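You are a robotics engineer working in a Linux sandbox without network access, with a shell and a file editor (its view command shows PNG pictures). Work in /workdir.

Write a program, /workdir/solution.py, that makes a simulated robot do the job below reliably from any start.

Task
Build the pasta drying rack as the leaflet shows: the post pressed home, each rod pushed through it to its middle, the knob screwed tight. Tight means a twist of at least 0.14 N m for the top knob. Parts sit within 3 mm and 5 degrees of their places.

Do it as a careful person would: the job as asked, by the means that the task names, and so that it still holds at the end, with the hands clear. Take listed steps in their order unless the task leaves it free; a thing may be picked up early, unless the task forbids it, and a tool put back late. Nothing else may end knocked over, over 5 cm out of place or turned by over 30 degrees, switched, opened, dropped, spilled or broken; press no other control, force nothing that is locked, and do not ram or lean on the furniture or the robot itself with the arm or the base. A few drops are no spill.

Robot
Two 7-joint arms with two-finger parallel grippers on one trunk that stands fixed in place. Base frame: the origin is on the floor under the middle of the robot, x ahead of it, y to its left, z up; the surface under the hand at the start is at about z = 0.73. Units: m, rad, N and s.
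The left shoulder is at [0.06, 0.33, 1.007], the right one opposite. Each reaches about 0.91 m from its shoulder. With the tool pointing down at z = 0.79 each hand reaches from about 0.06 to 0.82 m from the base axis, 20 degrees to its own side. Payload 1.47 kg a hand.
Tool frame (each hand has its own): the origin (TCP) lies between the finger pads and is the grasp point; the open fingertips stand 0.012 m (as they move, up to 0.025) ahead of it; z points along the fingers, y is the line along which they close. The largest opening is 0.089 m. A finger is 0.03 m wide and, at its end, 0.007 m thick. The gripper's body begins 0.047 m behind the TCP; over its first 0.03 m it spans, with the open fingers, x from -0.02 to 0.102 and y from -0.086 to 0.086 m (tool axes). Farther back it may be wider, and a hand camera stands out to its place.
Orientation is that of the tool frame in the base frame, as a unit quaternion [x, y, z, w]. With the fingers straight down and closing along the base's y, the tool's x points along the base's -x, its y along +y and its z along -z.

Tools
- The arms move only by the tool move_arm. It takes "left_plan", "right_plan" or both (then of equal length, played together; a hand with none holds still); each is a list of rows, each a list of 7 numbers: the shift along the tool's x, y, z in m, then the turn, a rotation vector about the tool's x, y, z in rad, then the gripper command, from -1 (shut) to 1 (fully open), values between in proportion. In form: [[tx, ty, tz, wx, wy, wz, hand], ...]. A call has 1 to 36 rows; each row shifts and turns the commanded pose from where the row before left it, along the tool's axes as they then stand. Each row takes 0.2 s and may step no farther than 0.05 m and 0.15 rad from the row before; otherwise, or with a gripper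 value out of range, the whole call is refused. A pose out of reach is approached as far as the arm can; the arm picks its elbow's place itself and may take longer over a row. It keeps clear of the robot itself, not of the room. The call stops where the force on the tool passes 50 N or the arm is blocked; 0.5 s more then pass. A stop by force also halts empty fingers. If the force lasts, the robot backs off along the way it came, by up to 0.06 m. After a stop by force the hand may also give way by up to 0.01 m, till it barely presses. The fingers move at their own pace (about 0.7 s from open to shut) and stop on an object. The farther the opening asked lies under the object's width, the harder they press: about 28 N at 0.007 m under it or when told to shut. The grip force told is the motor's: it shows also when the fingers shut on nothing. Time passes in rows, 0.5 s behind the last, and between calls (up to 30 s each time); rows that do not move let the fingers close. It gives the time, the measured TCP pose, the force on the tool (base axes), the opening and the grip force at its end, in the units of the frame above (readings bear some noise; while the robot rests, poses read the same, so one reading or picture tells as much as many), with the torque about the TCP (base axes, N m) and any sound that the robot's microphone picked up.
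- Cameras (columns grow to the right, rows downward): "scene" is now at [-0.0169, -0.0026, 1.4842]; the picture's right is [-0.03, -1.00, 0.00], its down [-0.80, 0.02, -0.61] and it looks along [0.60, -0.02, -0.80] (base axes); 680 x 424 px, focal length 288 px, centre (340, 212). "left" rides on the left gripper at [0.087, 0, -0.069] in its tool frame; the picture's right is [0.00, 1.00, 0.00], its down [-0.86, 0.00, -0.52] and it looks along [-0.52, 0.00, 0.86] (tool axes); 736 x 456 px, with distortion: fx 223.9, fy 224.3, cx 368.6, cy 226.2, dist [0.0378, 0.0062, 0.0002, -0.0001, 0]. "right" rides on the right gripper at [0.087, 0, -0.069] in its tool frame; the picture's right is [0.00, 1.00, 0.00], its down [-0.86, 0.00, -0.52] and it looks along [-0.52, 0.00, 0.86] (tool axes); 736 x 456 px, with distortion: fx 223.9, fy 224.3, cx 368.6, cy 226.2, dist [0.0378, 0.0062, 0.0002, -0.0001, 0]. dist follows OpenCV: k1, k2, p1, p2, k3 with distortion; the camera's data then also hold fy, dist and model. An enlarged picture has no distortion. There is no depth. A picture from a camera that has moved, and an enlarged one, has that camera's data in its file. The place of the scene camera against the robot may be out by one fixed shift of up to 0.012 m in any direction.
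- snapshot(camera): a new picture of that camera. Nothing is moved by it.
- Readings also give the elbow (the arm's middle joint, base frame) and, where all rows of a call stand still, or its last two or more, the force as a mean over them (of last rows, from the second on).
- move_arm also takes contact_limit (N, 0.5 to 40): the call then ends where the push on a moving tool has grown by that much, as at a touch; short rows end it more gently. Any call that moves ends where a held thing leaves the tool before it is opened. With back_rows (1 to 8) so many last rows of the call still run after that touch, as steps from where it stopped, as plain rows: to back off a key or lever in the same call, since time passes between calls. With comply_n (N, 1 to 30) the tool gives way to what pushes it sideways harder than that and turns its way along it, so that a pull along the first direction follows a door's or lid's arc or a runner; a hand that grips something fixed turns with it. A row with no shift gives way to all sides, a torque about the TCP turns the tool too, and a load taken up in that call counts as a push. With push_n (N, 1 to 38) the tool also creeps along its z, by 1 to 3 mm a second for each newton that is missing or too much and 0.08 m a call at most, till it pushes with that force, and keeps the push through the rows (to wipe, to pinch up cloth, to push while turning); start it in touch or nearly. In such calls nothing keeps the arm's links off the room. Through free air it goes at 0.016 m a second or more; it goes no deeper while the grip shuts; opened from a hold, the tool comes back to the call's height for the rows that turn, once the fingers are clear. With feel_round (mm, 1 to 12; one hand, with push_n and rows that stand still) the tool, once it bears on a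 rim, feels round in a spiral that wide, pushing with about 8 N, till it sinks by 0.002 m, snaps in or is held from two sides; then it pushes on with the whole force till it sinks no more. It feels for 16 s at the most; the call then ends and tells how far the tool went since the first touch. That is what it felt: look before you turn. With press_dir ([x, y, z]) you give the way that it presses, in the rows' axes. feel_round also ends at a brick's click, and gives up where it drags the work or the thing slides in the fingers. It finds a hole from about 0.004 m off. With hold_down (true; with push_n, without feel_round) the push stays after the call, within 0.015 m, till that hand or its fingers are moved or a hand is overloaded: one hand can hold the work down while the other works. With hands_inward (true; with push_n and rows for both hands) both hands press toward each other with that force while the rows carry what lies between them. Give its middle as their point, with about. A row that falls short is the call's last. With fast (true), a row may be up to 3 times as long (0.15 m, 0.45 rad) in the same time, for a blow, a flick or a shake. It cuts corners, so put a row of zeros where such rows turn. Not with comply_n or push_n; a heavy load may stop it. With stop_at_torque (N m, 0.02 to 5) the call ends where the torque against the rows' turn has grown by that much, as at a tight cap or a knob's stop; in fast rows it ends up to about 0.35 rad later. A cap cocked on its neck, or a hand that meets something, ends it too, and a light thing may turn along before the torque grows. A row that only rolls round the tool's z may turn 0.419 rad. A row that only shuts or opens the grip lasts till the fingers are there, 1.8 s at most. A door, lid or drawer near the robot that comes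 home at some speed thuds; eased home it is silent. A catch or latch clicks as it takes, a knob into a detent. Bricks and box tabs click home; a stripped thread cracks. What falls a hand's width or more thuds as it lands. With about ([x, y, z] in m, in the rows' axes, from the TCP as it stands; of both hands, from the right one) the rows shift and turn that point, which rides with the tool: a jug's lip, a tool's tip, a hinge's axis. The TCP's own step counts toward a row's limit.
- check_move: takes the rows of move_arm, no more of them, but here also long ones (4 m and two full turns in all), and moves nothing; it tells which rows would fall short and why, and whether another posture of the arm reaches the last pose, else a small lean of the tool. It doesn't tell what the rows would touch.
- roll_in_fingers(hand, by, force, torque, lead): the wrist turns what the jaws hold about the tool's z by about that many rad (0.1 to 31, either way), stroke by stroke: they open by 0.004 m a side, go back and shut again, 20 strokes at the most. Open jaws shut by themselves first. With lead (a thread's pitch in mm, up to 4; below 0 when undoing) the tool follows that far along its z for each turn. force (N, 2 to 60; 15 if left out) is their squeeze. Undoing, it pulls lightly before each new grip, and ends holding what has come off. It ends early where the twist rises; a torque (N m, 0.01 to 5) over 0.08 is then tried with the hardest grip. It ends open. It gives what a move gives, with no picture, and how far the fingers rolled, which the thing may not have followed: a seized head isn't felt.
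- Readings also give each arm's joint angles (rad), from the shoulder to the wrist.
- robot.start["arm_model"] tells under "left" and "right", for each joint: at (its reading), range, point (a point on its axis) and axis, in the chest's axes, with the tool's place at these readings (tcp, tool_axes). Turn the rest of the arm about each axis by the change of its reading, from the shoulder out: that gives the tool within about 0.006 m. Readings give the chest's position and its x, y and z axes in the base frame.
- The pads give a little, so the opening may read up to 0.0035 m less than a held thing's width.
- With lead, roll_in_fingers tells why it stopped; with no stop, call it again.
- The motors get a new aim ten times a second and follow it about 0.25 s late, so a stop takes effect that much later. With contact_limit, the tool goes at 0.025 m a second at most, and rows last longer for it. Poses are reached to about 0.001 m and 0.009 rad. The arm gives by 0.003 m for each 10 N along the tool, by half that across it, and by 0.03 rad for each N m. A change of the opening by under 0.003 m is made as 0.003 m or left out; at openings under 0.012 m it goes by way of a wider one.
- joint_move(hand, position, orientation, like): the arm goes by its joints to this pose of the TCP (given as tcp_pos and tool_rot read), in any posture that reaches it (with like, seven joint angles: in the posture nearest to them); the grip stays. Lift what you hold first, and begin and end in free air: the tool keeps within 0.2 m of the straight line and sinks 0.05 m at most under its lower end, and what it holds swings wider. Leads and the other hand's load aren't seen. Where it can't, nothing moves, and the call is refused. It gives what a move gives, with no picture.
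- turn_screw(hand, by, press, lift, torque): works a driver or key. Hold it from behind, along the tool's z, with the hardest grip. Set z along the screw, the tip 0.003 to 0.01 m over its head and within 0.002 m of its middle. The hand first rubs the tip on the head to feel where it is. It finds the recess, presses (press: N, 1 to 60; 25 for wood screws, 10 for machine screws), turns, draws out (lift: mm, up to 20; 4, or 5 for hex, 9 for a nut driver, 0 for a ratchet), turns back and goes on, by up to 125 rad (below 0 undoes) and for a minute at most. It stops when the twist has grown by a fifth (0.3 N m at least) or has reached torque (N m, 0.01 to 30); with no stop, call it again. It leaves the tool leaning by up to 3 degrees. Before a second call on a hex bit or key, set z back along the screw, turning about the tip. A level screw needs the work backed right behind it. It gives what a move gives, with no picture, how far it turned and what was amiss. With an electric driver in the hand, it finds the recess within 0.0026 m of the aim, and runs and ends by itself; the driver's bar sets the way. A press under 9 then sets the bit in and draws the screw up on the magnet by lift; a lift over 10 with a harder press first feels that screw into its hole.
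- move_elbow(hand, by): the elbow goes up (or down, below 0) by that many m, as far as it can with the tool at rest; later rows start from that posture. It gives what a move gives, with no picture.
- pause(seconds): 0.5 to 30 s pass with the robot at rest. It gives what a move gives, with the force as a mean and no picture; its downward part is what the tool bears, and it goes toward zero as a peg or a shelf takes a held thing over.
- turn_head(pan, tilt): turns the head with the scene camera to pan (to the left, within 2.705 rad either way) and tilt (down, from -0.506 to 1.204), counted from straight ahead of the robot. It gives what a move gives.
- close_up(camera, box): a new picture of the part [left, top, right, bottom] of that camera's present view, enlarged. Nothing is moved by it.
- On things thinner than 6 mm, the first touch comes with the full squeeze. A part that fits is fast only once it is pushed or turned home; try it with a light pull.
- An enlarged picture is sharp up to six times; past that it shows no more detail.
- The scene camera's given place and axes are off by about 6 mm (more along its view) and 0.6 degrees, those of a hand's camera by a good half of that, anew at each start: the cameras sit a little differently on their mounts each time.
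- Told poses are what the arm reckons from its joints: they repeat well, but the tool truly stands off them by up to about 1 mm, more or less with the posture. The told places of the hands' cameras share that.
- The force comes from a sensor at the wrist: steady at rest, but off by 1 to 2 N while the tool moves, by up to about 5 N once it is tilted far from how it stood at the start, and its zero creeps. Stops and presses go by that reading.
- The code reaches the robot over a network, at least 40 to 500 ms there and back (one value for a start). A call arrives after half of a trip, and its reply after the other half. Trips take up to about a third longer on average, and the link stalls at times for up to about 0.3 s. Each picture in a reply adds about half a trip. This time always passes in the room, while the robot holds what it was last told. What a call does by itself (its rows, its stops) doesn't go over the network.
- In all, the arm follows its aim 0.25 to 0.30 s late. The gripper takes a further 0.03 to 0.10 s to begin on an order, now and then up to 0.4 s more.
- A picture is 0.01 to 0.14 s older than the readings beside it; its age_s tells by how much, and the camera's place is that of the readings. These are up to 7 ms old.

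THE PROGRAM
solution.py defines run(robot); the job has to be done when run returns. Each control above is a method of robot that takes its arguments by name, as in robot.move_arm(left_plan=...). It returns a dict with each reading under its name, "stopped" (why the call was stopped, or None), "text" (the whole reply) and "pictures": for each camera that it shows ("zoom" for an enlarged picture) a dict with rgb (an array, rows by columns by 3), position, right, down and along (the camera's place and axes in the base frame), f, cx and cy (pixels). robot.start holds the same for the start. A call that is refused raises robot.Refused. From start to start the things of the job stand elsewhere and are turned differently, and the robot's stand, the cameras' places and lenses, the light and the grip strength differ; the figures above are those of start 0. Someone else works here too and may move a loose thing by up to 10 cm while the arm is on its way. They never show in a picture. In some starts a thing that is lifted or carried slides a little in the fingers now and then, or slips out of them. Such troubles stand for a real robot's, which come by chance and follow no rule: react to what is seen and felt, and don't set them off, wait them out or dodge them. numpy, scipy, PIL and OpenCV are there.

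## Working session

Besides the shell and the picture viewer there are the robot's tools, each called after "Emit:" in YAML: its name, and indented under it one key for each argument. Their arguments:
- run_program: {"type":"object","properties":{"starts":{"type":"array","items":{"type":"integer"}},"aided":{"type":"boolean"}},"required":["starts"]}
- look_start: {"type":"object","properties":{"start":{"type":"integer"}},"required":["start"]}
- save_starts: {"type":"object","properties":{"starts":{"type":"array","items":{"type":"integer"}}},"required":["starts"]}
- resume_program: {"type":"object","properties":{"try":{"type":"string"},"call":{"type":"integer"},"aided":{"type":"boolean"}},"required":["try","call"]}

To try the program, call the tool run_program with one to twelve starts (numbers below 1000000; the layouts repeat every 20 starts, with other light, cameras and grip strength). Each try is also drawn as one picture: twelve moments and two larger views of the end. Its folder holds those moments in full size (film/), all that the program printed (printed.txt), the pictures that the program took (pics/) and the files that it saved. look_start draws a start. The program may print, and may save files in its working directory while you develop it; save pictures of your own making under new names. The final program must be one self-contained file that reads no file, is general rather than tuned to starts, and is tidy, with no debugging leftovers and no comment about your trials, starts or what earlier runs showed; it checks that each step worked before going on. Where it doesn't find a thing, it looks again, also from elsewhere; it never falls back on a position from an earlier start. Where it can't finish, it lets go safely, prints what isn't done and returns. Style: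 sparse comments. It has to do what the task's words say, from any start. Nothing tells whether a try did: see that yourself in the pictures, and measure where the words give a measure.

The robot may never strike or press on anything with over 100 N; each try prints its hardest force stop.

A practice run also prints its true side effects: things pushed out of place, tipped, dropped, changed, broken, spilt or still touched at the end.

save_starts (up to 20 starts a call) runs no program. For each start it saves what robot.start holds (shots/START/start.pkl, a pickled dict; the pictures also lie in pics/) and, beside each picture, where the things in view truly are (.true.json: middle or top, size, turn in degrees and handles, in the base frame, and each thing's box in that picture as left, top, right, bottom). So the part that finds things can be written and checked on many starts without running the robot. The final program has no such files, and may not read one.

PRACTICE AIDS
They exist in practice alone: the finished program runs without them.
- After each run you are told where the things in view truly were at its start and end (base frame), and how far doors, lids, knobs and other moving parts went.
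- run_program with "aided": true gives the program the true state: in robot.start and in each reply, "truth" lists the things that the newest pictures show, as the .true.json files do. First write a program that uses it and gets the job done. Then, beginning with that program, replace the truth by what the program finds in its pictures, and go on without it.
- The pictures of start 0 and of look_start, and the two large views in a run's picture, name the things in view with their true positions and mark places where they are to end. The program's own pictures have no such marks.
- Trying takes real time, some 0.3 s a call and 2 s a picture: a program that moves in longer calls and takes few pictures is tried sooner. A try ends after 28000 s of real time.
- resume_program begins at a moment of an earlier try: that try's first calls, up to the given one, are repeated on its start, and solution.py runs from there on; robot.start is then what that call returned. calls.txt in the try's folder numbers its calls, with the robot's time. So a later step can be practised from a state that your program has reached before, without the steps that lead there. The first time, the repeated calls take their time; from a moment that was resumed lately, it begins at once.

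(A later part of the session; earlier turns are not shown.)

```bash
cd /workdir; ls; ls dev; cat lg.sh; cat dev/build.sh; wc -l dev/p*.py solution.py
```

```text
dev
dev_old1
dev_old2
dev_old3
dev_old4
dev_old5
dev_old6
dev_old7
lg.sh
m.png
mont.py
pics
runs
shots
solution.py
start0
build.sh
col.py
d001_rods_0.jpg
d001_rods_1.jpg
d002_rods_0.jpg
d002_rods_1.jpg
d003_rods_0.jpg
d003_rods_1.jpg
d004_rods_0.jpg
d004_rods_1.jpg
d005_rods_0.jpg
d005_rods_1.jpg
d006_rods_0.jpg
d006_rods_1.jpg
d007_rods_0.jpg
d007_rods_1.jpg
d008_rods_0.jpg
d008_rods_1.jpg
d009_rods_0.jpg
d009_rods_1.jpg
d010_rods_0.jpg
d010_rods_1.jpg
d011_rods_0.jpg
d011_rods_1.jpg
d012_rods_0.jpg
d012_rods_1.jpg
d013_rods_0.jpg
d013_rods_1.jpg
d014_rods_0.jpg
d014_rods_1.jpg
d015_rods_0.jpg
d015_rods_1.jpg
d016_rods_0.jpg
d016_rods_1.jpg
d017_rods_0.jpg
d017_rods_1.jpg
d018_rods_0.jpg
d018_rods_1.jpg
d019_rods_0.jpg
d019_rods_1.jpg
d020_rods_0.jpg
d020_rods_1.jpg
d021_rods_0.jpg
d021_rods_1.jpg
d022_rods_0.jpg
d022_rods_1.jpg
d023_rods_0.jpg
d023_rods_1.jpg
d024_rods_0.jpg
d024_rods_1.jpg
d025_rods_0.jpg
d025_rods_1.jpg
d026_rods_0.jpg
d026_rods_1.jpg
d027_rods_0.jpg
d027_rods_1.jpg
d028_rods_0.jpg
d028_rods_1.jpg
d029_rods_0.jpg
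d029_rods_1.jpg
d030_rods_0.jpg
d030_rods_1.jpg
d031_rods_0.jpg
d031_rods_1.jpg
d032_rods_0.jpg
d032_rods_1.jpg
d033_rods_0.jpg
d033_rods_1.jpg
d034_rods_0.jpg
d034_rods_1.jpg
d035_rods_0.jpg
d035_rods_1.jpg
d036_rods_0.jpg
d036_rods_1.jpg
d037_rods_0.jpg
d037_rods_1.jpg
d038_rods_0.jpg
d038_rods_1.jpg
d039_rods_0.jpg
d039_rods_1.jpg
d040_rods_0.jpg
d040_rods_1.jpg
d041_rods_0.jpg
d041_rods_1.jpg
d042_rods_0.jpg
d042_rods_1.jpg
d043_rods_0.jpg
d043_rods_1.jpg
d044_rods_0.jpg
d044_rods_1.jpg
d045_rods_0.jpg
d045_rods_1.jpg
d046_rods_0.jpg
d046_rods_1.jpg
d047_rods_0.jpg
d047_rods_1.jpg
d048_rods_0.jpg
d048_rods_1.jpg
d049_rods_0.jpg
d049_rods_1.jpg
d050_rods_0.jpg
d050_rods_1.jpg
d051_rods_0.jpg
d051_rods_1.jpg
d052_rods_0.jpg
d052_rods_1.jpg
d053_rods_0.jpg
d053_rods_1.jpg
d054_rods_0.jpg
d054_rods_1.jpg
d055_rods_0.jpg
d055_rods_1.jpg
d056_rods_0.jpg
d056_rods_1.jpg
d057_rods_0.jpg
d057_rods_1.jpg
d058_rods_0.jpg
d058_rods_1.jpg
d059_rods_0.jpg
d059_rods_1.jpg
d060_rods_0.jpg
d060_rods_1.jpg
dbg0.py
dbg1.py
draw.py
ds.py
ed.py
final_candidate_a.py
final_candidate_b.py
g1.py
g2.py
g3.py
g4.py
kin.py
lib0.py
log.txt
newslide.py
p1_base.py
p1_geo.py
p2_search.py
p2_shapes.py
p2_vision.py
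p3_arm.py
p4_eyes.py
p5_bench.py
p6_job.py
qs.py
slips.py
sol021.py
t1.py
t10.py
t11.py
t12.py
t13.py
t14.py
t15.py
t16.py
t17.py
t18.py
t2.py
t3.py
t4.py
t5.py
t6.py
t7.py
t8.py
t9.py
x1.py
x2.py
x3.py
x4.py
x5.py
x6.py
x7.py
x8.py
x8a.py
#!/bin/bash
# lg.sh run from to
d=$(ls -d /workdir/runs/$1* | head -1); awk -v a=${2:-0} -v b=${3:-99999} '{ if (match($0,/^#[0-9]+/)) n=substr($0,2,RLENGTH-1)+0; if (n>=a && n<=b) print }' $d/log.txt | grep -v '^#[0-9]* pic' | sed 's/array(//g; s/, /,/g; s/  */ /g' | cut -c1-${4:-330}
#!/bin/bash
cd /workdir/dev
P="p1_base.py p1_geo.py p2_vision.py p2_shapes.py p2_search.py p3_arm.py p4_eyes.py p5_bench.py p6_job.py"
if [ "$1" = final ]; then cat $P > ../solution.py
else cat $P dbg0.py draw.py dbg1.py $2 > ../solution.py; fi
python3 -c "import ast;ast.parse(open('/workdir/solution.py').read())" && (python3 -m pyflakes ../solution.py 2>/dev/null | head)
    95 dev/p1_base.py
    14 dev/p1_geo.py
   179 dev/p2_search.py
   159 dev/p2_shapes.py
   208 dev/p2_vision.py
   159 dev/p3_arm.py
    43 dev/p4_eyes.py
   376 dev/p5_bench.py
   529 dev/p6_job.py
  1913 solution.py
  3675 total
```

```bash
cd /workdir; ls -d runs/* tries/* 2>/dev/null | tail -30
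```

```text
runs/029_start77
runs/029_start78
runs/029_start79
runs/030_start61
runs/031_start77
runs/032_start72
runs/033_start112
runs/033_start113
runs/033_start114
runs/033_start115
runs/033_start116
runs/033_start117
runs/033_start118
runs/033_start119
runs/033_start120
runs/033_start121
runs/033_start122
runs/033_start123
runs/034_start124
runs/034_start125
runs/034_start126
runs/034_start127
runs/034_start128
runs/034_start129
runs/034_start130
runs/034_start131
runs/034_start139
runs/034_start140
runs/034_start141
runs/034_start142
```

```bash
cd /workdir; cat runs/034_start126/printed.txt | head; cat runs/034_start139/printed.txt | head; grep -n "can't be made out\|== step" runs/034_start126/log.txt; grep -n "no way\|== step" runs/034_start139/log.txt
```

```text
rod 8: the rack can't be made out
the rack is built
screw the knob tight: the right hand found no way
the rack is built
1:== step 0 lay the lower foot after call 0 cpu 1 wall 1
84:== step 1 fit the cross foot after call 67 cpu 12 wall 143
131:== step 2 stand the post in the feet after call 96 cpu 17 wall 206
184:== step 3 press the post home after call 130 cpu 22 wall 293
197:== step 4 rod 1 after call 136 cpu 23 wall 304
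289:== step 5 rod 2 after call 196 cpu 32 wall 473
358:== step 6 rod 3 after call 244 cpu 37 wall 647
435:== step 7 rod 4 after call 297 cpu 42 wall 852
511:== step 8 rod 5 after call 349 cpu 47 wall 1057
585:== step 9 rod 6 after call 399 cpu 51 wall 1233
659:== step 10 rod 7 after call 449 cpu 57 wall 1408
727:== step 11 rod 8 after call 496 cpu 62 wall 1603
747:  TROUBLE in find_rack the rack can't be made out
846:== step 12 rod 9 after call 579 cpu 72 wall 1860
923:== step 13 check the rods after call 632 cpu 77 wall 2079
955:== step 14 check the post after call 650 cpu 81 wall 2130
959:== step 15 screw the knob tight after call 651 cpu 81 wall 2131
1039:== step 16 look the rack over after call 700 cpu 86 wall 2468
1:== step 0 lay the lower foot after call 0 cpu 1 wall 0
90:== step 1 fit the cross foot after call 72 cpu 14 wall 126
137:== step 2 stand the post in the feet after call 101 cpu 19 wall 181
190:== step 3 press the post home after call 135 cpu 25 wall 252
203:== step 4 rod 1 after call 141 cpu 25 wall 262
292:== step 5 rod 2 after call 198 cpu 32 wall 388
361:== step 6 rod 3 after call 246 cpu 37 wall 554
428:== step 7 rod 4 after call 292 cpu 41 wall 710
497:== step 8 rod 5 after call 340 cpu 45 wall 882
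566:== step 9 rod 6 after call 388 cpu 50 wall 1041
634:== step 10 rod 7 after call 435 cpu 55 wall 1198
703:== step 11 rod 8 after call 483 cpu 60 wall 1350
770:== step 12 rod 9 after call 529 cpu 65 wall 1515
838:== step 13 check the rods after call 576 cpu 70 wall 1684
872:== step 14 check the post after call 596 cpu 74 wall 1730
876:== step 15 screw the knob tight after call 597 cpu 75 wall 1731
917:#619 joint_move REFUSED it found no way there; nothing moved
922:#622 joint_move REFUSED it found no way there; nothing moved
927:  TROUBLE in travel the right hand found no way
1035:== step 16 look the rack over after call 690 cpu 85 wall 2081
```

```bash
cd /workdir; cat dev/p6_job.py
```

```text
ENTRY = 95 * DEG  # the side from which the rods go in
FIRST_STROKE = 2 * POST_RADIUS + 0.008
PLAY, SWAY = 0.88 * MM, [0.015, 0.015, 0]  # of a rod in its hole
STEEP, FLAT = 0.2, 0.7  # how far the hand leans out from the rack at a rod
LEANS = (-0.9, 0.45)  # how far the hand can lean at the table
KNOB_HOLD = down(ENTRY - PI + 0.9)
TIGHT = 0.22  # N m, with a margin over what the task asks


def lengthwise(p, axis, up):
    """A rod's frame at p: z along axis, y as near to up as can be."""
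    side = unit(np.cross(up, axis))
    return pose(p, np.column_stack([side, np.cross(axis, side), axis]))


def rod_hold(along, depth, lean):
    """The tool's pose in a rod's frame, with the hand's camera toward z."""
    R = LYING.T @ down(0, lean)
    return pose(along * EZ - depth * R[:, 2], R)


def poised(hole, held, gap):
    """The tool pose with the held rod's tip this far before the post."""
    rod = lengthwise(held[:3, 3], held[:3, 2] * np.sign(held[0, 2]), -EZ)
    return hole @ pose(EZ * (POST_RADIUS + gap + ROD_HALF)) @ inv(rod)


def hanging(offset):
    """A loose rod's pose in its hole, with its middle this far out."""
    bearing = np.clip(ROD_HALF + POST_RADIUS - offset - 0.007, 0.009, 2 * POST_RADIUS)
    return spin(EX * PLAY / bearing * (offset > POST_RADIUS)) @ pose(EZ * offset)


class Job(Bench):
    """The leaflet's steps."""

    def foot_grasps(self, arm, T, wish=None):
        """Top grasps beside the notch, with the camera over the notch.
        A foot that has fallen over is taken past the notch, which leaves that grasp to the other hand."""
        def cost(end):
            azimuth = heading(end[:3, 0])
            turn = wrap(azimuth - arm.outward(T[:3, 3]))
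            return max(abs(turn), 0 if wish is None else abs(turn + wrap(wish - azimuth, PI)))

        grasps = []
        for lean, end in product((0, -0.25), sorted((T, T @ spin(EZ * PI)), key=cost)):
            quarters = round(np.arctan2(end[2, 1], end[2, 2]) / (PI / 2))
            if quarters != -arm.sign:
                grasp = pose((0.045 if quarters else -0.045, 0, 0.02 if quarters % 2 else 0.012), down(0, lean))
                grasps.append(end @ pose(LOWER.box.mean(0), rot(EX * -quarters * PI / 2)) @ grasp)
        return grasps

    def hand_over(self, giver):
        """Passes a foot that lay on its side or back to the other hand, which takes it by its top. Gives that hand."""
        taker, shape, held = self.other(giver), giver.load.shape, giver.load.T
        held = held if held[0, 0] > 0 else held @ spin(EZ * PI)
        grasp = pose((-0.045, 0, 0.027), down(0))
        top = toward(taker.sign * (PI - np.arccos(np.clip(-held[2, 2], -1, 1)) / 2))
        meeting = pose((0.42 - 0.2 * top[0], 0, self.table + 0.26), np.column_stack([EZ, np.cross(top, EZ), top]))
        self.park(taker)
        self.bring(giver, [[meeting @ inv(held)]])
        taker.width, T = FULL_OPENING, giver.tcp @ held
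        self.travel(taker, backed(T @ grasp, 0.08), height=0.2, rest=1)
        T = taker.tcp @ self.in_hand(taker, shape, inv(taker.tcp) @ T)
        if not self.take(taker, shape, T, T @ grasp):
            raise Trouble(f"the {NAMES[shape]} could not be passed over")
        taker.source = pose([*giver.source[:2, 3], self.table + grasp[2, 3]], down(heading(giver.source[:3, 0])))
        self.let_go(giver)
        giver.move(backed(giver.aim, 0.06))
        self.park(giver)
        return taker

    def find_foot(self, shape):
        self.park(*self.arms)
        T = next(self.sightings(self.right, shape), None)
        if T is None:
            raise Trouble(f"no {NAMES[shape]} was found")
        return T

    def pick_foot(self, shape, near, wish=None):
        """Gets a foot into a hand, right side up. Gives that hand and the foot's pose in it."""
        arm = self.left if near[1, 3] > 0.03 else self.right
        if self.pick(arm, shape, lambda T: self.foot_grasps(arm, T, wish), FULL_OPENING)[2, 2] > -0.7:
            arm = self.hand_over(arm)
        return arm, arm.load.T

    def set_lower_foot(self):
        """Lays the lower foot where both hands reach it and the rods will have room."""
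        T = self.find_foot(LOWER)
        cells, room = self.bare_spots(0.17, Body(LOWER, Frame(T)))
        left, right = (norm((cells - arm.shoulder)[:, :2], axis=1) for arm in self.arms)
        strain = 0.7 * np.maximum(np.maximum(left, right) - 0.58, 0) + 3 * np.maximum(right - 0.6, 0)
        spot = cells[np.argmax(room - strain - 0.15 * norm(cells - T[:3, 3], axis=1))]
        yaw = ENTRY - HOLES[0][1]
        arm, held = self.pick_foot(LOWER, T, yaw)
        goals = self.facing_out(arm, held, [pose(spot, rot(EZ * (yaw + flip))) for flip in (0, PI)])
        goal = goals[self.bring(arm, [[raised(goal, z) @ inv(held) for z in (0.06, 0)] for goal in goals])]
        held = self.in_hand(arm, LOWER, held)
        arm.go(raised(goal, 0.03) @ inv(held), step=0.01, contact_limit=8)
        self.lower(arm, (goal @ inv(held))[2, 3] - 0.008)
        T = levelled(arm.tcp @ held)
        self.let_go(arm)
        self.calibrate(T)

    def facing_out(self, arm, held, goals):
        """The goals for a held foot, first those that have the hand's camera away from the robot."""
        return sorted(goals, key=lambda T: -(T @ inv(held))[:3, 0] @ toward(arm.outward(T[:3, 3])))

    def calibrate(self, T):
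        """Works out how the cameras sit on their mounts, from views of the lower foot."""
        foot, centre = Body(LOWER, Frame(T, 0.008, [0.001, 0.001, 0.04])), T[:3, 3]
        views = []
        for arm in self.arms:
            self.park(self.other(arm))
            for turn, lean, distance in ((1.6, 0.15, 0.19), (1.6, -0.55, 0.25), (0, -0.2, 0.2), (-1.6, -0.55, 0.25), (-1.6, 0.15, 0.19)):
                with suppress(OutOfReach):
                    azimuths = arm.outward(centre) + turn * np.array([1, 0.7])
                    self.travel(arm, *(self.eyes.stand(arm, centre, a, lean, distance) for a in azimuths), height=0.08, rest=1)
                    views.append(self.eyes.view(arm.side, corners(LOWER, T), 0.02))
        self.park(self.right)
        views.append(self.eyes.view("scene", corners(LOWER, T), 0.03))
        for name, mount in self.eyes.mount.items():
            mount.restart(*((0.01, 0.012) if name == "scene" else (0.005, 0.008)))
        fit([(view, [foot]) for view in views], 35 * MM)
        failed = min(match(view, foot) for view in views) < GOOD_MATCH
        for mount in self.eyes.mount.values():
            mount.T = mount.prior if failed else mount.T
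            mount.restart()
        if failed:
            raise Trouble("the lower foot moved while it was looked at")
        self.rack = foot.frames[0].restart()
        self.table = self.rack.T[2, 3]
        self.built = [foot]

    def mate(self, arm, home, depth, play):
        """Lowers the held part from depth above home into its seat and presses it, to within play."""
        arm.trim(raised(home, depth + 0.003), 0.003)
        arm.move(raised(home, -0.002), step=0.002, contact_limit=5)
        if arm.tcp[2, 3] - home[2, 3] > depth - 0.003:
            arm.press([arm.aim] * 3, 15, feel_round=3)
        arm.press([arm.aim] * 10, 25)
        if arm.tcp[2, 3] - home[2, 3] > play:
            raise Trouble("the part did not go into its seat")

    def set_cross_foot(self):
        arm, held = self.pick_foot(CROSS, self.find_foot(CROSS))
        goals = self.facing_out(arm, held, [self.rack.T @ spin(EZ * turn) for turn in (PI / 2, -PI / 2)])
        seat = inv(self.rack.T) @ goals[self.bring(arm, [[raised(goal, z) @ inv(held) for z in (0.06, 0)] for goal in goals])]
        held = self.in_hand(arm, CROSS, held)
        for height in (0.036, 0.019):
            arm.trim(raised(self.rack.T @ seat, height) @ inv(held))
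            held = self.sight(arm, CROSS, held, [self.eyes.view(name, self.rack_points()) for name in (arm.side, "scene")])
        self.mate(arm, self.rack.T @ seat @ inv(held), 0.015, 0.002)
        self.let_go(arm)
        self.built.append(Body(CROSS, self.rack, Frame(seat, [0.0004, 0.0004, 0], [0, 0, 0.015])))

    def post_grasps(self, T):
        """Grasps round the post's middle, with the camera toward its top."""
        side = unit(np.cross(T[:3, 2], EZ))
        R = np.column_stack([T[:3, 2], side, np.cross(T[:3, 2], side)])
        return [backed(pose(carry(T, along * EZ), R @ rot(EX * roll)), 0.014 if roll else 0.005)
                for along in (0.15, 0.19) for roll in (0, 0.3, -0.3)]

    def set_post(self):
        arm, top = self.right, FOOT[2] * EZ
        facing_left = toward(arm.outward(self.rack.T[:3, 3]) + 0.3)
        seats = lambda held: sorted((pose(top), pose(top, rot(EZ * PI))), key=lambda S: -(self.rack.T @ S @ inv(held))[:3, 2] @ facing_left)
        onward = lambda held: [[raised(self.rack.T @ seat, z) @ inv(held) for z in (0.07, 0)] for seat in seats(held)]
        self.park(self.left)
        held = self.pick(arm, POST, self.post_grasps, 0.062, onward)
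        seat = seats(held)[self.bring(arm, onward(held))]
        held = self.in_hand(arm, POST, held)
        mouth = carry(self.rack.T, top)
        area = mouth + np.array(list(product((-0.04, 0.04), (-0.04, 0.04), (-0.03, 0.1))))
        for height in (0.039, 0.031):
            arm.trim(raised(self.rack.T @ seat, height) @ inv(held))
            views = [self.from_side(mouth, area), self.eyes.view("scene", np.vstack([area, mouth + 0.34 * EZ]))]
            held = self.sight(arm, POST, held, views)
        arm.heard.clear()
        self.mate(arm, self.rack.T @ seat @ inv(held), TENON[2], TENON[2] / 2)
        self.let_go(arm)
        self.post = Body(POST, self.rack, Frame(seat))
        self.built.append(self.post)

    def post_top(self):
        return carry(self.post.T, POST_HEIGHT * EZ)

    def post_is_home(self):
        sounds = [line for line in self.right.heard if "snap" in line or "pop" in line]
        return bool(sounds) and "snap" in sounds[-1]

    def press_post(self):
        """Unless it has snapped in, presses the post with a fingertip on either side of its stud."""
        arm = self.right
        self.park(*self.arms)
        self.find_rack()
        for _ in range(2):
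            if self.post_is_home():
                return
            arm.width = 0.018
            goal = pose(self.post_top() + fingertip(arm.width) * EZ, down(ENTRY - PI))
            self.travel(arm, raised(goal, 0.025), height=0.38, rest=1)
            arm.move(raised(goal, -0.005), step=0.004, contact_limit=4)
            arm.press([arm.aim] * 14, 38)
            proud = arm.tcp[2, 3] - goal[2, 3]
            arm.width = 0.024
            arm.go(raised(goal, 0.04))
        if proud > 3.5 * MM and not self.post_is_home():
            raise Trouble("the post will not go home")

    def turn_rack(self, k):
        """The right hand takes the post by its top, astride the top rod, turns hole k to the entry side and holds it there."""
        arm, top = self.right, self.post_top() - 0.012 * EZ
        turn = wrap(ENTRY - heading(self.post.T[:3, :3] @ toward(HOLES[k][1])), PI)
        azimuth = ENTRY + wrap(HOLES[max([k, *self.rods])][1] - HOLES[k][1], PI)
        grasps = [(pose(top, down(a - turn)), pose(top, down(a))) for a in (azimuth - PI, azimuth)]
        start, end = grasps[0]
        far, off = arm.miss(start)
        if far < 0.01 and abs(turn) < 0.12 and not arm.width:
            return
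        if far < 0.01 and off < 0.55:
            arm.grip(0.048)
        else:
            self.free(arm)
            arm.width = 0.065
            start, end = grasps[self.travel(arm, *([raised(a, 0.07), a, b] for a, b in grasps), height=0.38)]
            arm.go(start, step=0.02, contact_limit=6)
        arm.trim(start)
        if abs(arm.grip(0) - 2 * POST_RADIUS) > 0.003:
            raise Trouble("the post's top was missed")
        arm.move(end, raised(end, -0.002), turn=0.07, rest=1)
        self.rack.T = pose(top, rot(EZ * turn)) @ pose(-top) @ self.rack.T
        self.find_rack()

    def rod_grasps(self, T):
        """Grasps at the rod's middle, then toward its ends; the fingers go deeper where it lies in the comb."""
        outward = T[:3, 2] * np.sign(T[:3, 2] @ toward(self.left.outward(T[:3, 3]) + 0.5))
        in_comb = abs(T[2, 3] - self.table - 0.024) < 0.005 and abs(T[2, 2]) < 0.03
        below = 0.0107 if in_comb else 0.0048
        grasps = []
        for holds in ((0, STEEP), (-0.025, STEEP), (0.045, STEEP)), ((0.09, STEEP), (0.045, LEANS[1]), (0.1, LEANS[1])):
            for back, (along, lean) in product((outward, -outward), holds):
                depth = fingertip(0.019) - (below - 0.015 * np.sin(lean)) / np.cos(lean)
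                grasps.append(lengthwise(T[:3, 3], back, EZ) @ rod_hold(along, depth, lean))
        return grasps

    def feed(self, goal, axis, zero):
        """Slides the held rod along axis till the tool is abreast of goal, giving way to side loads."""
        arm, ease, stops = self.left, np.zeros(3), 0
        for _ in range(12):
            rest = (goal[:3, 3] - arm.tcp[:3, 3]) @ axis
            if abs(rest) < 0.6 * MM or stops > 4 or arm.opening < 0.008:
                return
            way, start = axis * np.sign(rest), pose(ease) @ arm.aim
            end = pose(way * np.clip(abs(rest) - ease @ way, 1.2 * MM, 0.05)) @ start
            stopped = bool(arm.move(start, end, step=0.0025, contact_limit=3, rest=3))
            stops += stopped
            side = np.cross(way, np.cross(arm.force - zero, way))
            ease = unit(side) * (0.5 + 0.3 * min(norm(side), 4)) * MM * (norm(side) > 0.8) - way * 0.002 * stopped

    def enter_rod(self, k):
        """Brings a rod and pushes its tip through hole k."""
        arm, (height, angle) = self.left, HOLES[k]
        entry = lengthwise(carry(self.post.T, height * EZ), toward(ENTRY), EZ)
        onward = lambda held: [[raised(poised(entry, held, 0.06), 0.03), poised(entry, held, -FIRST_STROKE)]]
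        held = self.pick(arm, ROD, self.rod_grasps, 0.019, onward)
        lay, self.last_rod = arm.tcp @ held, None
        arm.go(raised(arm.aim, 0.02), step=0.01)
        self.bring(arm, onward(held))
        self.turn_rack(k)
        facing_entry = np.sign(self.post.T[:3, :3] @ toward(angle) @ toward(ENTRY))
        hole = self.post.frames[1].T @ lengthwise(height * EZ, toward(angle) * facing_entry, EZ)
        for _ in range(3):
            for gap in (0.025, 0.008):
                arm.go(poised(self.rack.T @ hole, held, gap), step=0.01, rest=2, contact_limit=5)
                mouth = carry(self.rack.T @ hole, POST_RADIUS * EZ)
                views = [self.eyes.view(arm.side), self.eyes.view(arm.side, np.array([mouth, arm.tcp[:3, 3]]), 0.03),
                         self.eyes.view("scene", np.vstack([self.rack_points(), corners(ROD, arm.tcp @ held)]))]
                held = self.sight(arm, ROD, held, views)
            axis = self.rack.T @ hole
            arm.trim(poised(axis, held, 0.004))
            self.feed(poised(axis, held, -FIRST_STROKE), axis[:3, 2], arm.force)
            offset = (inv(axis) @ arm.tcp @ held)[2, 3]
            if offset < ROD_HALF + (-0.012 if arm.opening > 0.008 else 0.012):
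                arm.load, self.last_rod = None, lay
                self.rods[k] = Body(ROD, self.rack, Frame(hole), Frame(hanging(offset)))
                return
            if arm.opening < 0.008:
                raise Trouble("the rod has slipped")
            arm.move(poised(axis, held, 0.025), step=0.003, contact_limit=15)
        raise Trouble("the rod would not go into its hole")

    def fit_rods(self, views, rods):
        """Measures rods in their holes. Gives how well each matches."""
        for reach in (4 * MM, 10 * MM):
            for rod in rods:
                seat, slide = rod.frames[2], slide_to_ends(views, rod.T, 0.06, self.built, rod)
                if abs(slide) > 2.5 * MM:
                    seat.T = hanging(seat.T[2, 3] + slide)
                seat.restart([0.0003, 0.0003, 0.005], SWAY)
            self.measure(views, rods, reach)
            for rod in rods:
                rod.frames[2].restart()
            shares = [max(match(view, rod, self.built) for view in views) for rod in rods]
            if min(shares) > GOOD_MATCH:
                break
        return shares

    def rod_offset(self, k, lean):
        """Looks down on the end of rod k. Gives how far its middle stands out of the post, toward the left hand."""
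        arm, rod, flip = self.left, self.rods[k], spin(EY * PI)
        if rod.T[:3, 2] @ toward(ENTRY) < 0:
            rod.frames[1].T, rod.frames[2].T = rod.frames[1].T @ flip, flip @ rod.frames[2].T @ flip
        end, clear = carry(rod.T, ROD_HALF * EZ), rod.T @ rod_hold(ROD_HALF + 0.045, 0.008, lean)
        above = pose(end + 0.08 * EZ, rot(EZ * 0.35)) @ pose(-end) @ clear
        if arm.miss(clear)[0] < 0.25 and norm(carry(inv(rod.T), arm.aim[:3, 3])[:2]) < 0.035:
            arm.grip(0.028)
            arm.go(clear, above, step=0.025, rest=1)
        else:
            arm.width = 0.028
            self.travel(arm, [above, clear, rod.T @ rod_hold(ROD_HALF - 0.025, 0.008, lean)], height=0.3, rest=1)
        area = np.vstack([self.rack_points(), corners(ROD, rod.T)])
        share, = self.fit_rods([self.eyes.view(arm.side), self.eyes.view("scene", area, 0.03)], [rod])
        if share < 0.3:
            del self.rods[k]
        if share < GOOD_MATCH:
            raise Trouble("the rod is not where it was left")
        return rod.frames[2].T[2, 3]

    def straddle(self, T, lean):
        """Brings the open left fingers onto the end of the rod at T."""
        self.left.go(T @ rod_hold(ROD_HALF + 0.045, 0.008, lean), step=0.025)
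        self.left.go(T @ rod_hold(ROD_HALF - 0.025, 0.008, lean), step=0.02, rest=3, contact_limit=6)

    def centre_rod(self, k):
        """Takes rod k by its end and pushes it to its middle."""
        arm, rod = self.left, self.rods[k]
        lean = STEEP if k == max(self.rods) else FLAT
        for _ in range(6):
            offset = self.rod_offset(k, lean)
            if abs(offset) < 1.4 * MM:
                return
            axis = chain(rod.frames[:2])
            self.straddle(axis @ hanging(offset), lean)
            zero, held = arm.force, inv(arm.tcp) @ axis @ hanging(offset)
            held[1, 3] -= carry(held, (ROD_HALF - 0.025) * EZ)[1]
            if abs(arm.grip(0) - 2 * ROD_RADIUS) > 0.003:
                continue
            if offset > 2 * POST_RADIUS:
                arm.go(raised(axis @ pose(EZ * offset) @ inv(held), 0.001), step=0.002, rest=3)
            self.feed(axis @ inv(held), axis[:3, 2], zero)
            rod.frames[2].T = hanging((inv(axis) @ arm.tcp @ held)[2, 3])
        raise Trouble("the rod would not go to its middle")

    def set_rod(self, k):
        """A rod that has to be searched for is fetched before the right hand takes the post, as that arm hides the table."""
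        if k in self.rods or self.last_rod is not None:
            self.turn_rack(k)
        if k not in self.rods:
            self.enter_rod(k)
        self.centre_rod(k)

    def check_rods(self):
        """Looks all rods over, and centres again any that have shifted."""
        arm, rods = self.left, dict(self.rods)
        self.recover()
        self.find_rack()
        area = np.vstack([corners(body.shape, body.T) for body in self.parts])
        views = [self.eyes.view("scene", area)]
        arm.width = 0.01
        self.travel(arm, *(self.eyes.stand(arm, carry(self.post.T, 0.2 * EZ), ENTRY + turn, 0.6, 0.38) for turn in (0, 0.4)), height=0.3, rest=1)
        views.append(self.eyes.view(arm.side, area))
        for rod in rods.values():
            rod.frames[2].restart(0, SWAY)
        self.measure(views, rods.values())
        shares = self.fit_rods(views, rods.values())
        self.park(arm)
        good = [k for k, share in zip(rods, shares) if share > 0.4 and abs(rods[k].frames[2].T[2, 3]) < 2.2 * MM]
        strays = [k for k in range(len(HOLES)) if k not in good]
        for k in strays:
            self.set_rod(k)
            self.park(arm)
        if strays:
            self.turn_rack(len(HOLES) - 1)
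            self.recover()

    def knob_grasps(self, T):
        """Grasps from above; those come first that leave the knob most nearly in line with the fingers."""
        centre, up = middle(KNOB, T), T[:3, 2] if T[2, 2] < 0.998 else EZ
        natural = self.right.outward(centre)
        rated = []
        for azimuth in (*(natural + np.arange(-4, 5) * 0.45), heading(up), heading(up) + PI):
            slant = np.clip(np.arctan2(up @ toward(azimuth), up[2]), *LEANS)
            for lean, side in product({slant, 0, 0.25, -0.25, -0.5, *LEANS}, (0, 0.3, -0.3)):
                R = down(azimuth, lean) @ rot(EX * side)
                skew = norm(between(up, -R[:, 2]))
                cost = (skew > 0.07) + skew + 0.3 * abs(wrap(azimuth - natural)) + 0.2 * abs(lean) + abs(side)
                if abs(up @ R[:, 1]) < 0.45:
                    rated.append((cost, pose(centre + 0.005 * EZ - 0.01 * R[:, 2], R)))
        return [grasp for _, grasp in sorted(rated, key=lambda item: item[0])]

    def fetch_knob(self):
        """Gets the knob into the right hand, in line with the fingers; if it isn't, stands it on bare wood and takes it anew."""
        arm = self.right
        self.park(*self.arms)
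        cells, room = self.bare_spots(0.08)
        reach = norm((cells - arm.shoulder)[:, :2], axis=1)
        room -= np.maximum(0.3 - norm(self.from_rack(cells), axis=1), 0) + np.maximum(np.abs(reach - 0.45) - 0.15, 0)
        for _ in range(5):
            held = self.pick(arm, KNOB, self.knob_grasps, 0.049)
            if held[2, 2] < -0.997:
                return held
            spot = cells[np.argmax(room - 0.05 * norm(cells - arm.tcp[:3, 3], axis=1))]
            lean = np.clip(np.arctan2(-held[0, 2], -held[2, 2]), *LEANS)
            turns = [down(arm.outward(spot) + turn, lean) for turn in (0, -0.8, 0.8, -1.6, 1.6)]
            goals = [pose(spot + KNOB_RADIUS * EZ - R @ middle(KNOB, held), R) for R in turns]
            self.put_down(arm, *sorted(goals, key=lambda goal: not self.suits(arm, goal, backed(goal, 0.06))))
        raise Trouble("the knob will not stand upright")

    def knob_area(self):
        return self.post_top() + np.array(list(product((-0.03, 0.03), (-0.03, 0.03), (-0.08, 0.06))))

    def set_knob(self):
        """Brings the knob and leaves it on its stud."""
        arm = self.right
        held = self.fetch_knob()

        def holding(height):
            R = rot(between(KNOB_HOLD @ held[:3, 2], EZ)) @ KNOB_HOLD
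            return pose(self.post_top() + height * EZ - R @ held[:3, 3], R)

        beside = self.rack.T[:3, 3] + 0.25 * unit(self.from_rack(arm.aim[:3, 3])) + 0.08 * EZ
        with suppress(OutOfReach):  # it would roll far if it fell, so it is only lifted next to the rack
            self.travel(arm, pose(beside, arm.aim[:3, :3]), height=0.08, step=0.025)
        self.bring(arm, [[holding(0.035), holding(0.0)]])
        held = self.in_hand(arm, KNOB, held)
        for _ in range(3):
            for height in (0.022, 0.017):
                if held[2, 2] > -np.cos(12 * DEG):
                    raise Trouble("the knob has tilted in the fingers")
                arm.trim(holding(height))
                views = [self.from_side(self.post_top(), self.knob_area()), self.eyes.view("scene", self.knob_area()),
                         self.eyes.view("scene", self.rack_points())]
                held = self.sight(arm, KNOB, held, views)
            arm.trim(holding(0.015))
            arm.move(holding(0.0), step=0.0015, contact_limit=3)
            gap = (arm.tcp @ held)[2, 3] - self.post_top()[2]
            if gap < STUD_HEIGHT - 2.5 * MM:
                arm.grip(0.048)
                arm.load = None
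                self.knob = Body(KNOB, self.rack, Frame(pose(EZ * (FOOT[2] + POST_HEIGHT))), Frame(pose(EZ * gap)))
                return
        raise Trouble("the knob would not go onto its stud")

    def knob_gap(self):
        """Measures how far the knob stands above the post."""
        views = [self.eyes.view("scene", self.knob_area()), self.eyes.view("scene", self.rack_points())]
        seat = self.knob.frames[2].restart([0.0003, 0.0003, 0.005], [0.03, 0.03, 0])
        self.measure(views, [self.knob], 6 * MM)
        seat.restart()
        if match(views[0], self.knob, self.built) < 0.45:
            self.knob = None
            raise Trouble("the knob is not on the post")
        return seat.T[2, 3]

    def screw_knob(self):
        """Screws the knob down and tight, while the left fingers keep the top rod from swinging round."""
        arm, top = self.right, len(HOLES) - 1
        if self.knob is None:
            self.set_knob()
        gap = self.knob_gap()
        goal = pose(self.post_top() + (gap + KNOB_HEIGHT - 0.001) * EZ, KNOB_HOLD)
        if arm.miss(goal)[0] > 0.01:
            arm.width = 0.06
            self.travel(arm, [raised(goal, 0.035), goal], height=0.39)
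        arm.trim(goal)
        self.rod_offset(top, FLAT)
        self.straddle(self.rods[top].T, FLAT)
        self.left.grip(0.017)
        stiff = any(arm.roll(5 * PI, 0.1) for _ in range(4))
        self.knob.frames[2].T = pose(EZ * (arm.tcp[2, 3] - goal[2, 3] + gap))
        if self.knob_gap() > 2.5 * MM:
            if stiff:
                arm.roll(-5 * PI, 0.3)
            raise Trouble("the knob did not run down its thread")
        if not any(arm.roll(1.0, torque) for torque in (TIGHT, TIGHT, 0.8 * TIGHT)):
            raise Trouble("the knob did not come tight")

    def steps(self):
        yield "lay the lower foot", self.set_lower_foot, ()
        yield "fit the cross foot", self.set_cross_foot, ()
        yield "stand the post in the feet", self.set_post, ()
        yield "press the post home", self.press_post, ()
        for k in range(len(HOLES)):
            yield f"rod {k + 1}", self.set_rod, (k,)
        yield "check the rods", self.check_rods, ()
        yield "check the post", self.press_post, ()
        yield "screw the knob tight", self.screw_knob, ()
        yield "look the rack over", self.check_rods, ()

    def attempt(self, name, step, arguments):
        for again in range(7):
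            try:
                if again:
                    self.recover()
                if again and self.rack:
                    self.find_rack()
                step(*arguments)
                return True
            except (Trouble, self.robot.Refused) as trouble:
                print(f"{name}: {trouble}")
        return False

    def work(self):
        steps = list(self.steps())
        while steps and self.attempt(*steps[0]):
            steps.pop(0)
        if not steps:
            print("the rack is built")
            return
        for arm in self.arms:
            with suppress(Trouble, self.robot.Refused):
                self.free(arm)
                self.park(arm)
        print("not done:", ", ".join(name for name, _, _ in steps))


def run(robot):
    Job(robot).work()
```

```bash
cd /workdir; cat dev/p3_arm.py dev/p4_eyes.py
```

```text
ARM_LENGTH, WRIST = 0.71, 0.247  # shoulder to wrist, wrist to TCP
# Balls (x, y, z, radius) round the gripper's body, its camera and the wrist, in the tool frame.
HAND = [(0.08, 0, -0.07, 0.03), (0.04, 0, -0.09, 0.035), (0, 0.025, -0.09, 0.04), (0, -0.025, -0.09, 0.04),
        (0, 0, -0.13, 0.05), (0, 0, -0.18, 0.05), (0, 0, -0.24, 0.06)]
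FINGER = [(0.002, 0.008, 0.017), (0.008, -0.02, 0.02), (0.022, -0.055, 0.025)]


class Arm:
    """One arm: keeps the commanded pose and turns goals into rows."""

    def __init__(self, robot, side):
        self.robot, self.side = robot, side
        model = robot.start["arm_model"][side]
        self.shoulder = np.add(model["point"][0], robot.start["chest position"])
        self.sign = np.sign(self.shoulder[1])
        self.roll_sign = np.sign(np.dot(model["axis"][6], model["tool_axes"][2]))
        self.heard = []
        self.read(robot.start)
        self.aim = self.tcp.copy()
        self.width = FULL_OPENING
        self.load = self.source = None  # the loose part it carries, in the tool frame, and where it took it

    def read(self, reply):
        get = lambda name: reply[f"{self.side}_{name}"]
        self.tcp = pose(get("tcp_pos"), Rotation.from_quat(get("tool_rot")).as_matrix())
        self.force = np.array(reply.get(f"{self.side}_mean force", get("contact_force")))
        self.torque, self.opening = np.array(get("wrist_torque")), get("opening")
        self.joints, self.elbow = np.array(get("joint angles")), np.array(get("elbow"))
        self.heard += [line for line in reply["text"].splitlines() if line.startswith("heard")]
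        return reply["stopped"]

    def outward(self, p):
        return heading(np.asarray(p) - self.shoulder)

    def overreach(self, T):
        """How much too far from the shoulder the wrist would be with the tool at T."""
        return norm(backed(T, WRIST)[:3, 3] - self.shoulder) - ARM_LENGTH

    def bodies(self):
        """What the arm hides from a camera."""
        ends = self.shoulder, self.elbow, backed(self.tcp, WRIST)[:3, 3]
        links = [Body(Link(norm(b - a)), Frame(pose(a, rot(between(EZ, b - a))))) for a, b in zip(ends, ends[1:])]
        return [Body(Gripper(self.opening), Frame(self.tcp)), *links]

    def balls(self, T):
        """What the hand, its load and the forearm take up with the tool at T."""
        half = max(self.width, self.opening) / 2
        balls = np.array(HAND + [(0, s * (half + y), z, radius) for y, z, radius in FINGER for s in (1, -1)])
        if self.load:
            balls = np.vstack([balls, beads(self.load.shape, self.load.T)])
        wrist = backed(T, WRIST)[:3, 3]
        back = -toward(self.outward(wrist))
        return np.vstack([np.column_stack([carry(T, balls[:, :3]), balls[:, 3]]),
                          [*(wrist + 0.08 * back), 0.07], [*(wrist + 0.18 * back + 0.04 * EZ), 0.06]])

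    def path(self, A, B, step, turn):
        """Poses from A to B; the wrist rolls the way that keeps it off its limit."""
        swing = between(A[:3, 2], B[:3, 2])
        roll = heading((rot(swing) @ A[:3, :3]).T @ B[:3, 0])
        if abs(roll) > 1.2:
            sweeps = wrap(np.diff([self.outward(T[:3, 3]) for T in (self.tcp, A, B)]))
            done = heading((rot(between(self.tcp[:3, 2], A[:3, 2])) @ self.tcp[:3, :3]).T @ A[:3, 0])
            wrist = wrap(self.joints[6] * self.roll_sign + done + sweeps[0]) + sweeps[1]
            roll = min(roll + np.array([0, 2 * PI, -2 * PI]), key=lambda r: abs(wrist + r) + 0.1 * abs(r))
        shift = B[:3, 3] - A[:3, 3]
        n = int(np.ceil(max(norm(shift) / step, np.hypot(norm(swing), roll) / turn) - 1e-6))
        return [pose(A[:3, 3] + shift * s, rot(swing * s) @ A[:3, :3] @ rot(EZ * roll * s))
                for s in np.linspace(0, 1, n + 1)[1:]]

    def trace(self, goals, step, turn):
        return [T for A, B in zip([self.aim, *goals], goals) for T in self.path(A, B, step, turn)] or [goals[-1]]

    def plan(self, poses):
        hand = np.clip(2 * self.width / FULL_OPENING - 1, -1, 1)
        steps = [inv(A) @ B for A, B in zip([self.aim, *poses], poses)]
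        return {f"{self.side}_plan": [[float(v) for v in (*S[:3, 3], *rotvec(S[:3, :3]), hand)] for S in steps]}

    def reaches(self, *goals):
        try:
            return "every row is in reach" in self.robot.check_move(**self.plan(self.trace(goals, 0.2, 0.7)[:36]))["text"]
        except self.robot.Refused:
            return False

    def play(self, poses, rest=0, **options):
        """Runs through poses; gives why it stopped, or None."""
        poses = list(poses) + [poses[-1]] * rest
        for first in range(0, len(poses), 36):
            part = poses[first:first + 36]
            reply = self.robot.move_arm(**self.plan(part), **options)
            if self.read(reply) or "out of reach" in reply["text"]:
                self.aim = self.tcp.copy()
                return reply["stopped"]
            self.aim = part[-1]
        return None

    def move(self, *goals, step=0.04, turn=0.14, **options):
        return self.play(self.trace(goals, step, turn), **options)

    def press(self, poses, force, **options):
        """Runs through poses while pressing straight down."""
        self.play(poses, push_n=force, press_dir=[float(v) for v in -self.aim[2, :3]], **options)
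        self.aim = self.tcp.copy()

    def miss(self, T):
        D = inv(T) @ self.tcp
        return norm(D[:3, 3]), norm(rotvec(D[:3, :3]))

    def go(self, *goals, **options):
        """A move through free air that has to arrive."""
        stopped = self.move(*goals, **options)
        for retries in (2, 1, 0):
            far, off = self.miss(goals[-1])
            if norm(self.force) > 12:
                self.aim = self.tcp.copy()
                self.move(pose(unit(self.force) * 0.01) @ self.aim)
                raise Trouble(f"the {self.side} hand has met something")
            if stopped or not retries or far > 0.05 or (far < 2 * MM and off < 0.015):
                break
            self.aim = self.tcp.copy()
            stopped = self.move(goals[-1], **options)
        if far > 5 * MM or off > 0.04:
            self.aim = self.tcp.copy()
            raise Trouble(f"the {self.side} hand fell short by {far:.3f} m ({stopped or 'out of reach'})")

    def trim(self, goal, step=0.01):
        """A short, wary move that ends as near to goal as the arm can."""
        zero = self.force
        self.go(goal, step=step, rest=2, contact_limit=8)
        for _ in range(2):
            far, off = self.miss(goal)
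            if (far < 0.8 * MM and off < 0.008) or norm(self.force - zero) > 4:
                break
            D = inv(goal) @ self.tcp
            self.aim = goal @ pose(0.6 * D[:3, 3], rot(0.6 * rotvec(D[:3, :3])))
            self.move(goal, rest=2, contact_limit=8)

    def take_posture(self, T, joints):
        """Goes to T by the joints, in the posture nearest to these."""
        with suppress(self.robot.Refused):
            self.read(self.robot.joint_move(hand=self.side, like=joints, position=T[:3, 3].tolist(),
                                            orientation=Rotation.from_matrix(T[:3, :3]).as_quat().tolist()))
        self.aim = self.tcp.copy()

    def roll(self, by, torque):
        """Turns the knob between the fingers. Gives whether the twist rose to the torque."""
        stopped = self.read(self.robot.roll_in_fingers(hand=self.side, by=by, torque=torque, lead=float(np.sign(by)) * KNOB_PITCH))
        self.aim, self.width = self.tcp.copy(), self.opening
        return "torque" in (stopped or "")

    def grip(self, width):
        self.width = width
        self.play([self.aim])
        return self.opening

    def rest(self):
        self.read(self.robot.pause(seconds=0.5))
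        self.aim = self.tcp.copy()


class Eyes:
    """The three cameras and how each sits on its mount."""

    def __init__(self, robot, arms, rods):
        self.robot, self.arms, self.rods = robot, arms, rods
        pictures = robot.start["pictures"]
        self.wide = {name: dict(pic, rgb=None, size=pic["rgb"].shape[1::-1]) for name, pic in pictures.items()}
        self.table = {name: table_colour(pic["rgb"]) for name, pic in pictures.items()}
        self.nominal = {side: inv(arm.tcp) @ camera_pose(self.wide[side]) for side, arm in arms.items()}
        self.nominal["scene"] = np.eye(4)
        self.mount = {name: Frame(T) for name, T in self.nominal.items()}

    def box(self, name, points, margin):
        """The part of the camera's picture that holds the points."""
        pic = self.wide[name]
        size = np.array(pic["size"], float)
        if points is None:
            return [0.0, 0.0, *map(float, size)]
        stance = self.arms[name].tcp if name in self.arms else camera_pose(pic)
        c = carry(inv(stance @ self.mount[name].T), points)
        depth = np.maximum(c[:, 2:], 0.02)
        spots = np.concatenate([c[:, :2] + s * margin for s in (1, -1)]) / np.tile(depth, (2, 1))
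        r2 = np.minimum(np.sum(spots ** 2, 1, keepdims=True), 4)
        k1, k2 = pic.get("dist", (0, 0))[:2]
        uv = np.clip(spots * (1 + k1 * r2 + k2 * r2 ** 2) * pic["f"] + [pic["cx"], pic["cy"]], 0, size)
        extent = size * np.clip((np.ptp(uv, axis=0) / size).max(), 1 / 6, 1)
        corner = np.clip((uv.min(0) + uv.max(0) - extent) / 2, 0, size - extent)
        return [float(v) for v in (*corner, *(corner + extent))]

    def view(self, name, points=None, margin=0.012):
        pic = self.robot.close_up(camera=name, box=self.box(name, points, margin))["pictures"]["zoom"]
        stance = Frame(camera_pose(pic) @ inv(self.nominal[name]), 0.5 * MM, 0.001)
        robot = [body for arm in self.arms.values() for body in arm.bodies()]
        return View(pic, [stance, self.mount[name]], self.table[name], [*robot, *self.rods.values()])

    def stand(self, arm, target, azimuth, lean, distance):
        """The tool pose from which the hand's camera sees the target clear of the fingers."""
        away = (target - arm.shoulder) * [1, 1, 0]
        R = rot(np.cross(unit(away), EZ) * np.clip(2.5 * (norm(away) - 0.58), 0, 0.5)) @ down(azimuth, lean)
        eye = target - distance * R @ rot(EY * -0.26) @ EZ
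        return pose(eye - R @ self.mount[arm.side].T[:3, 3], R)
```

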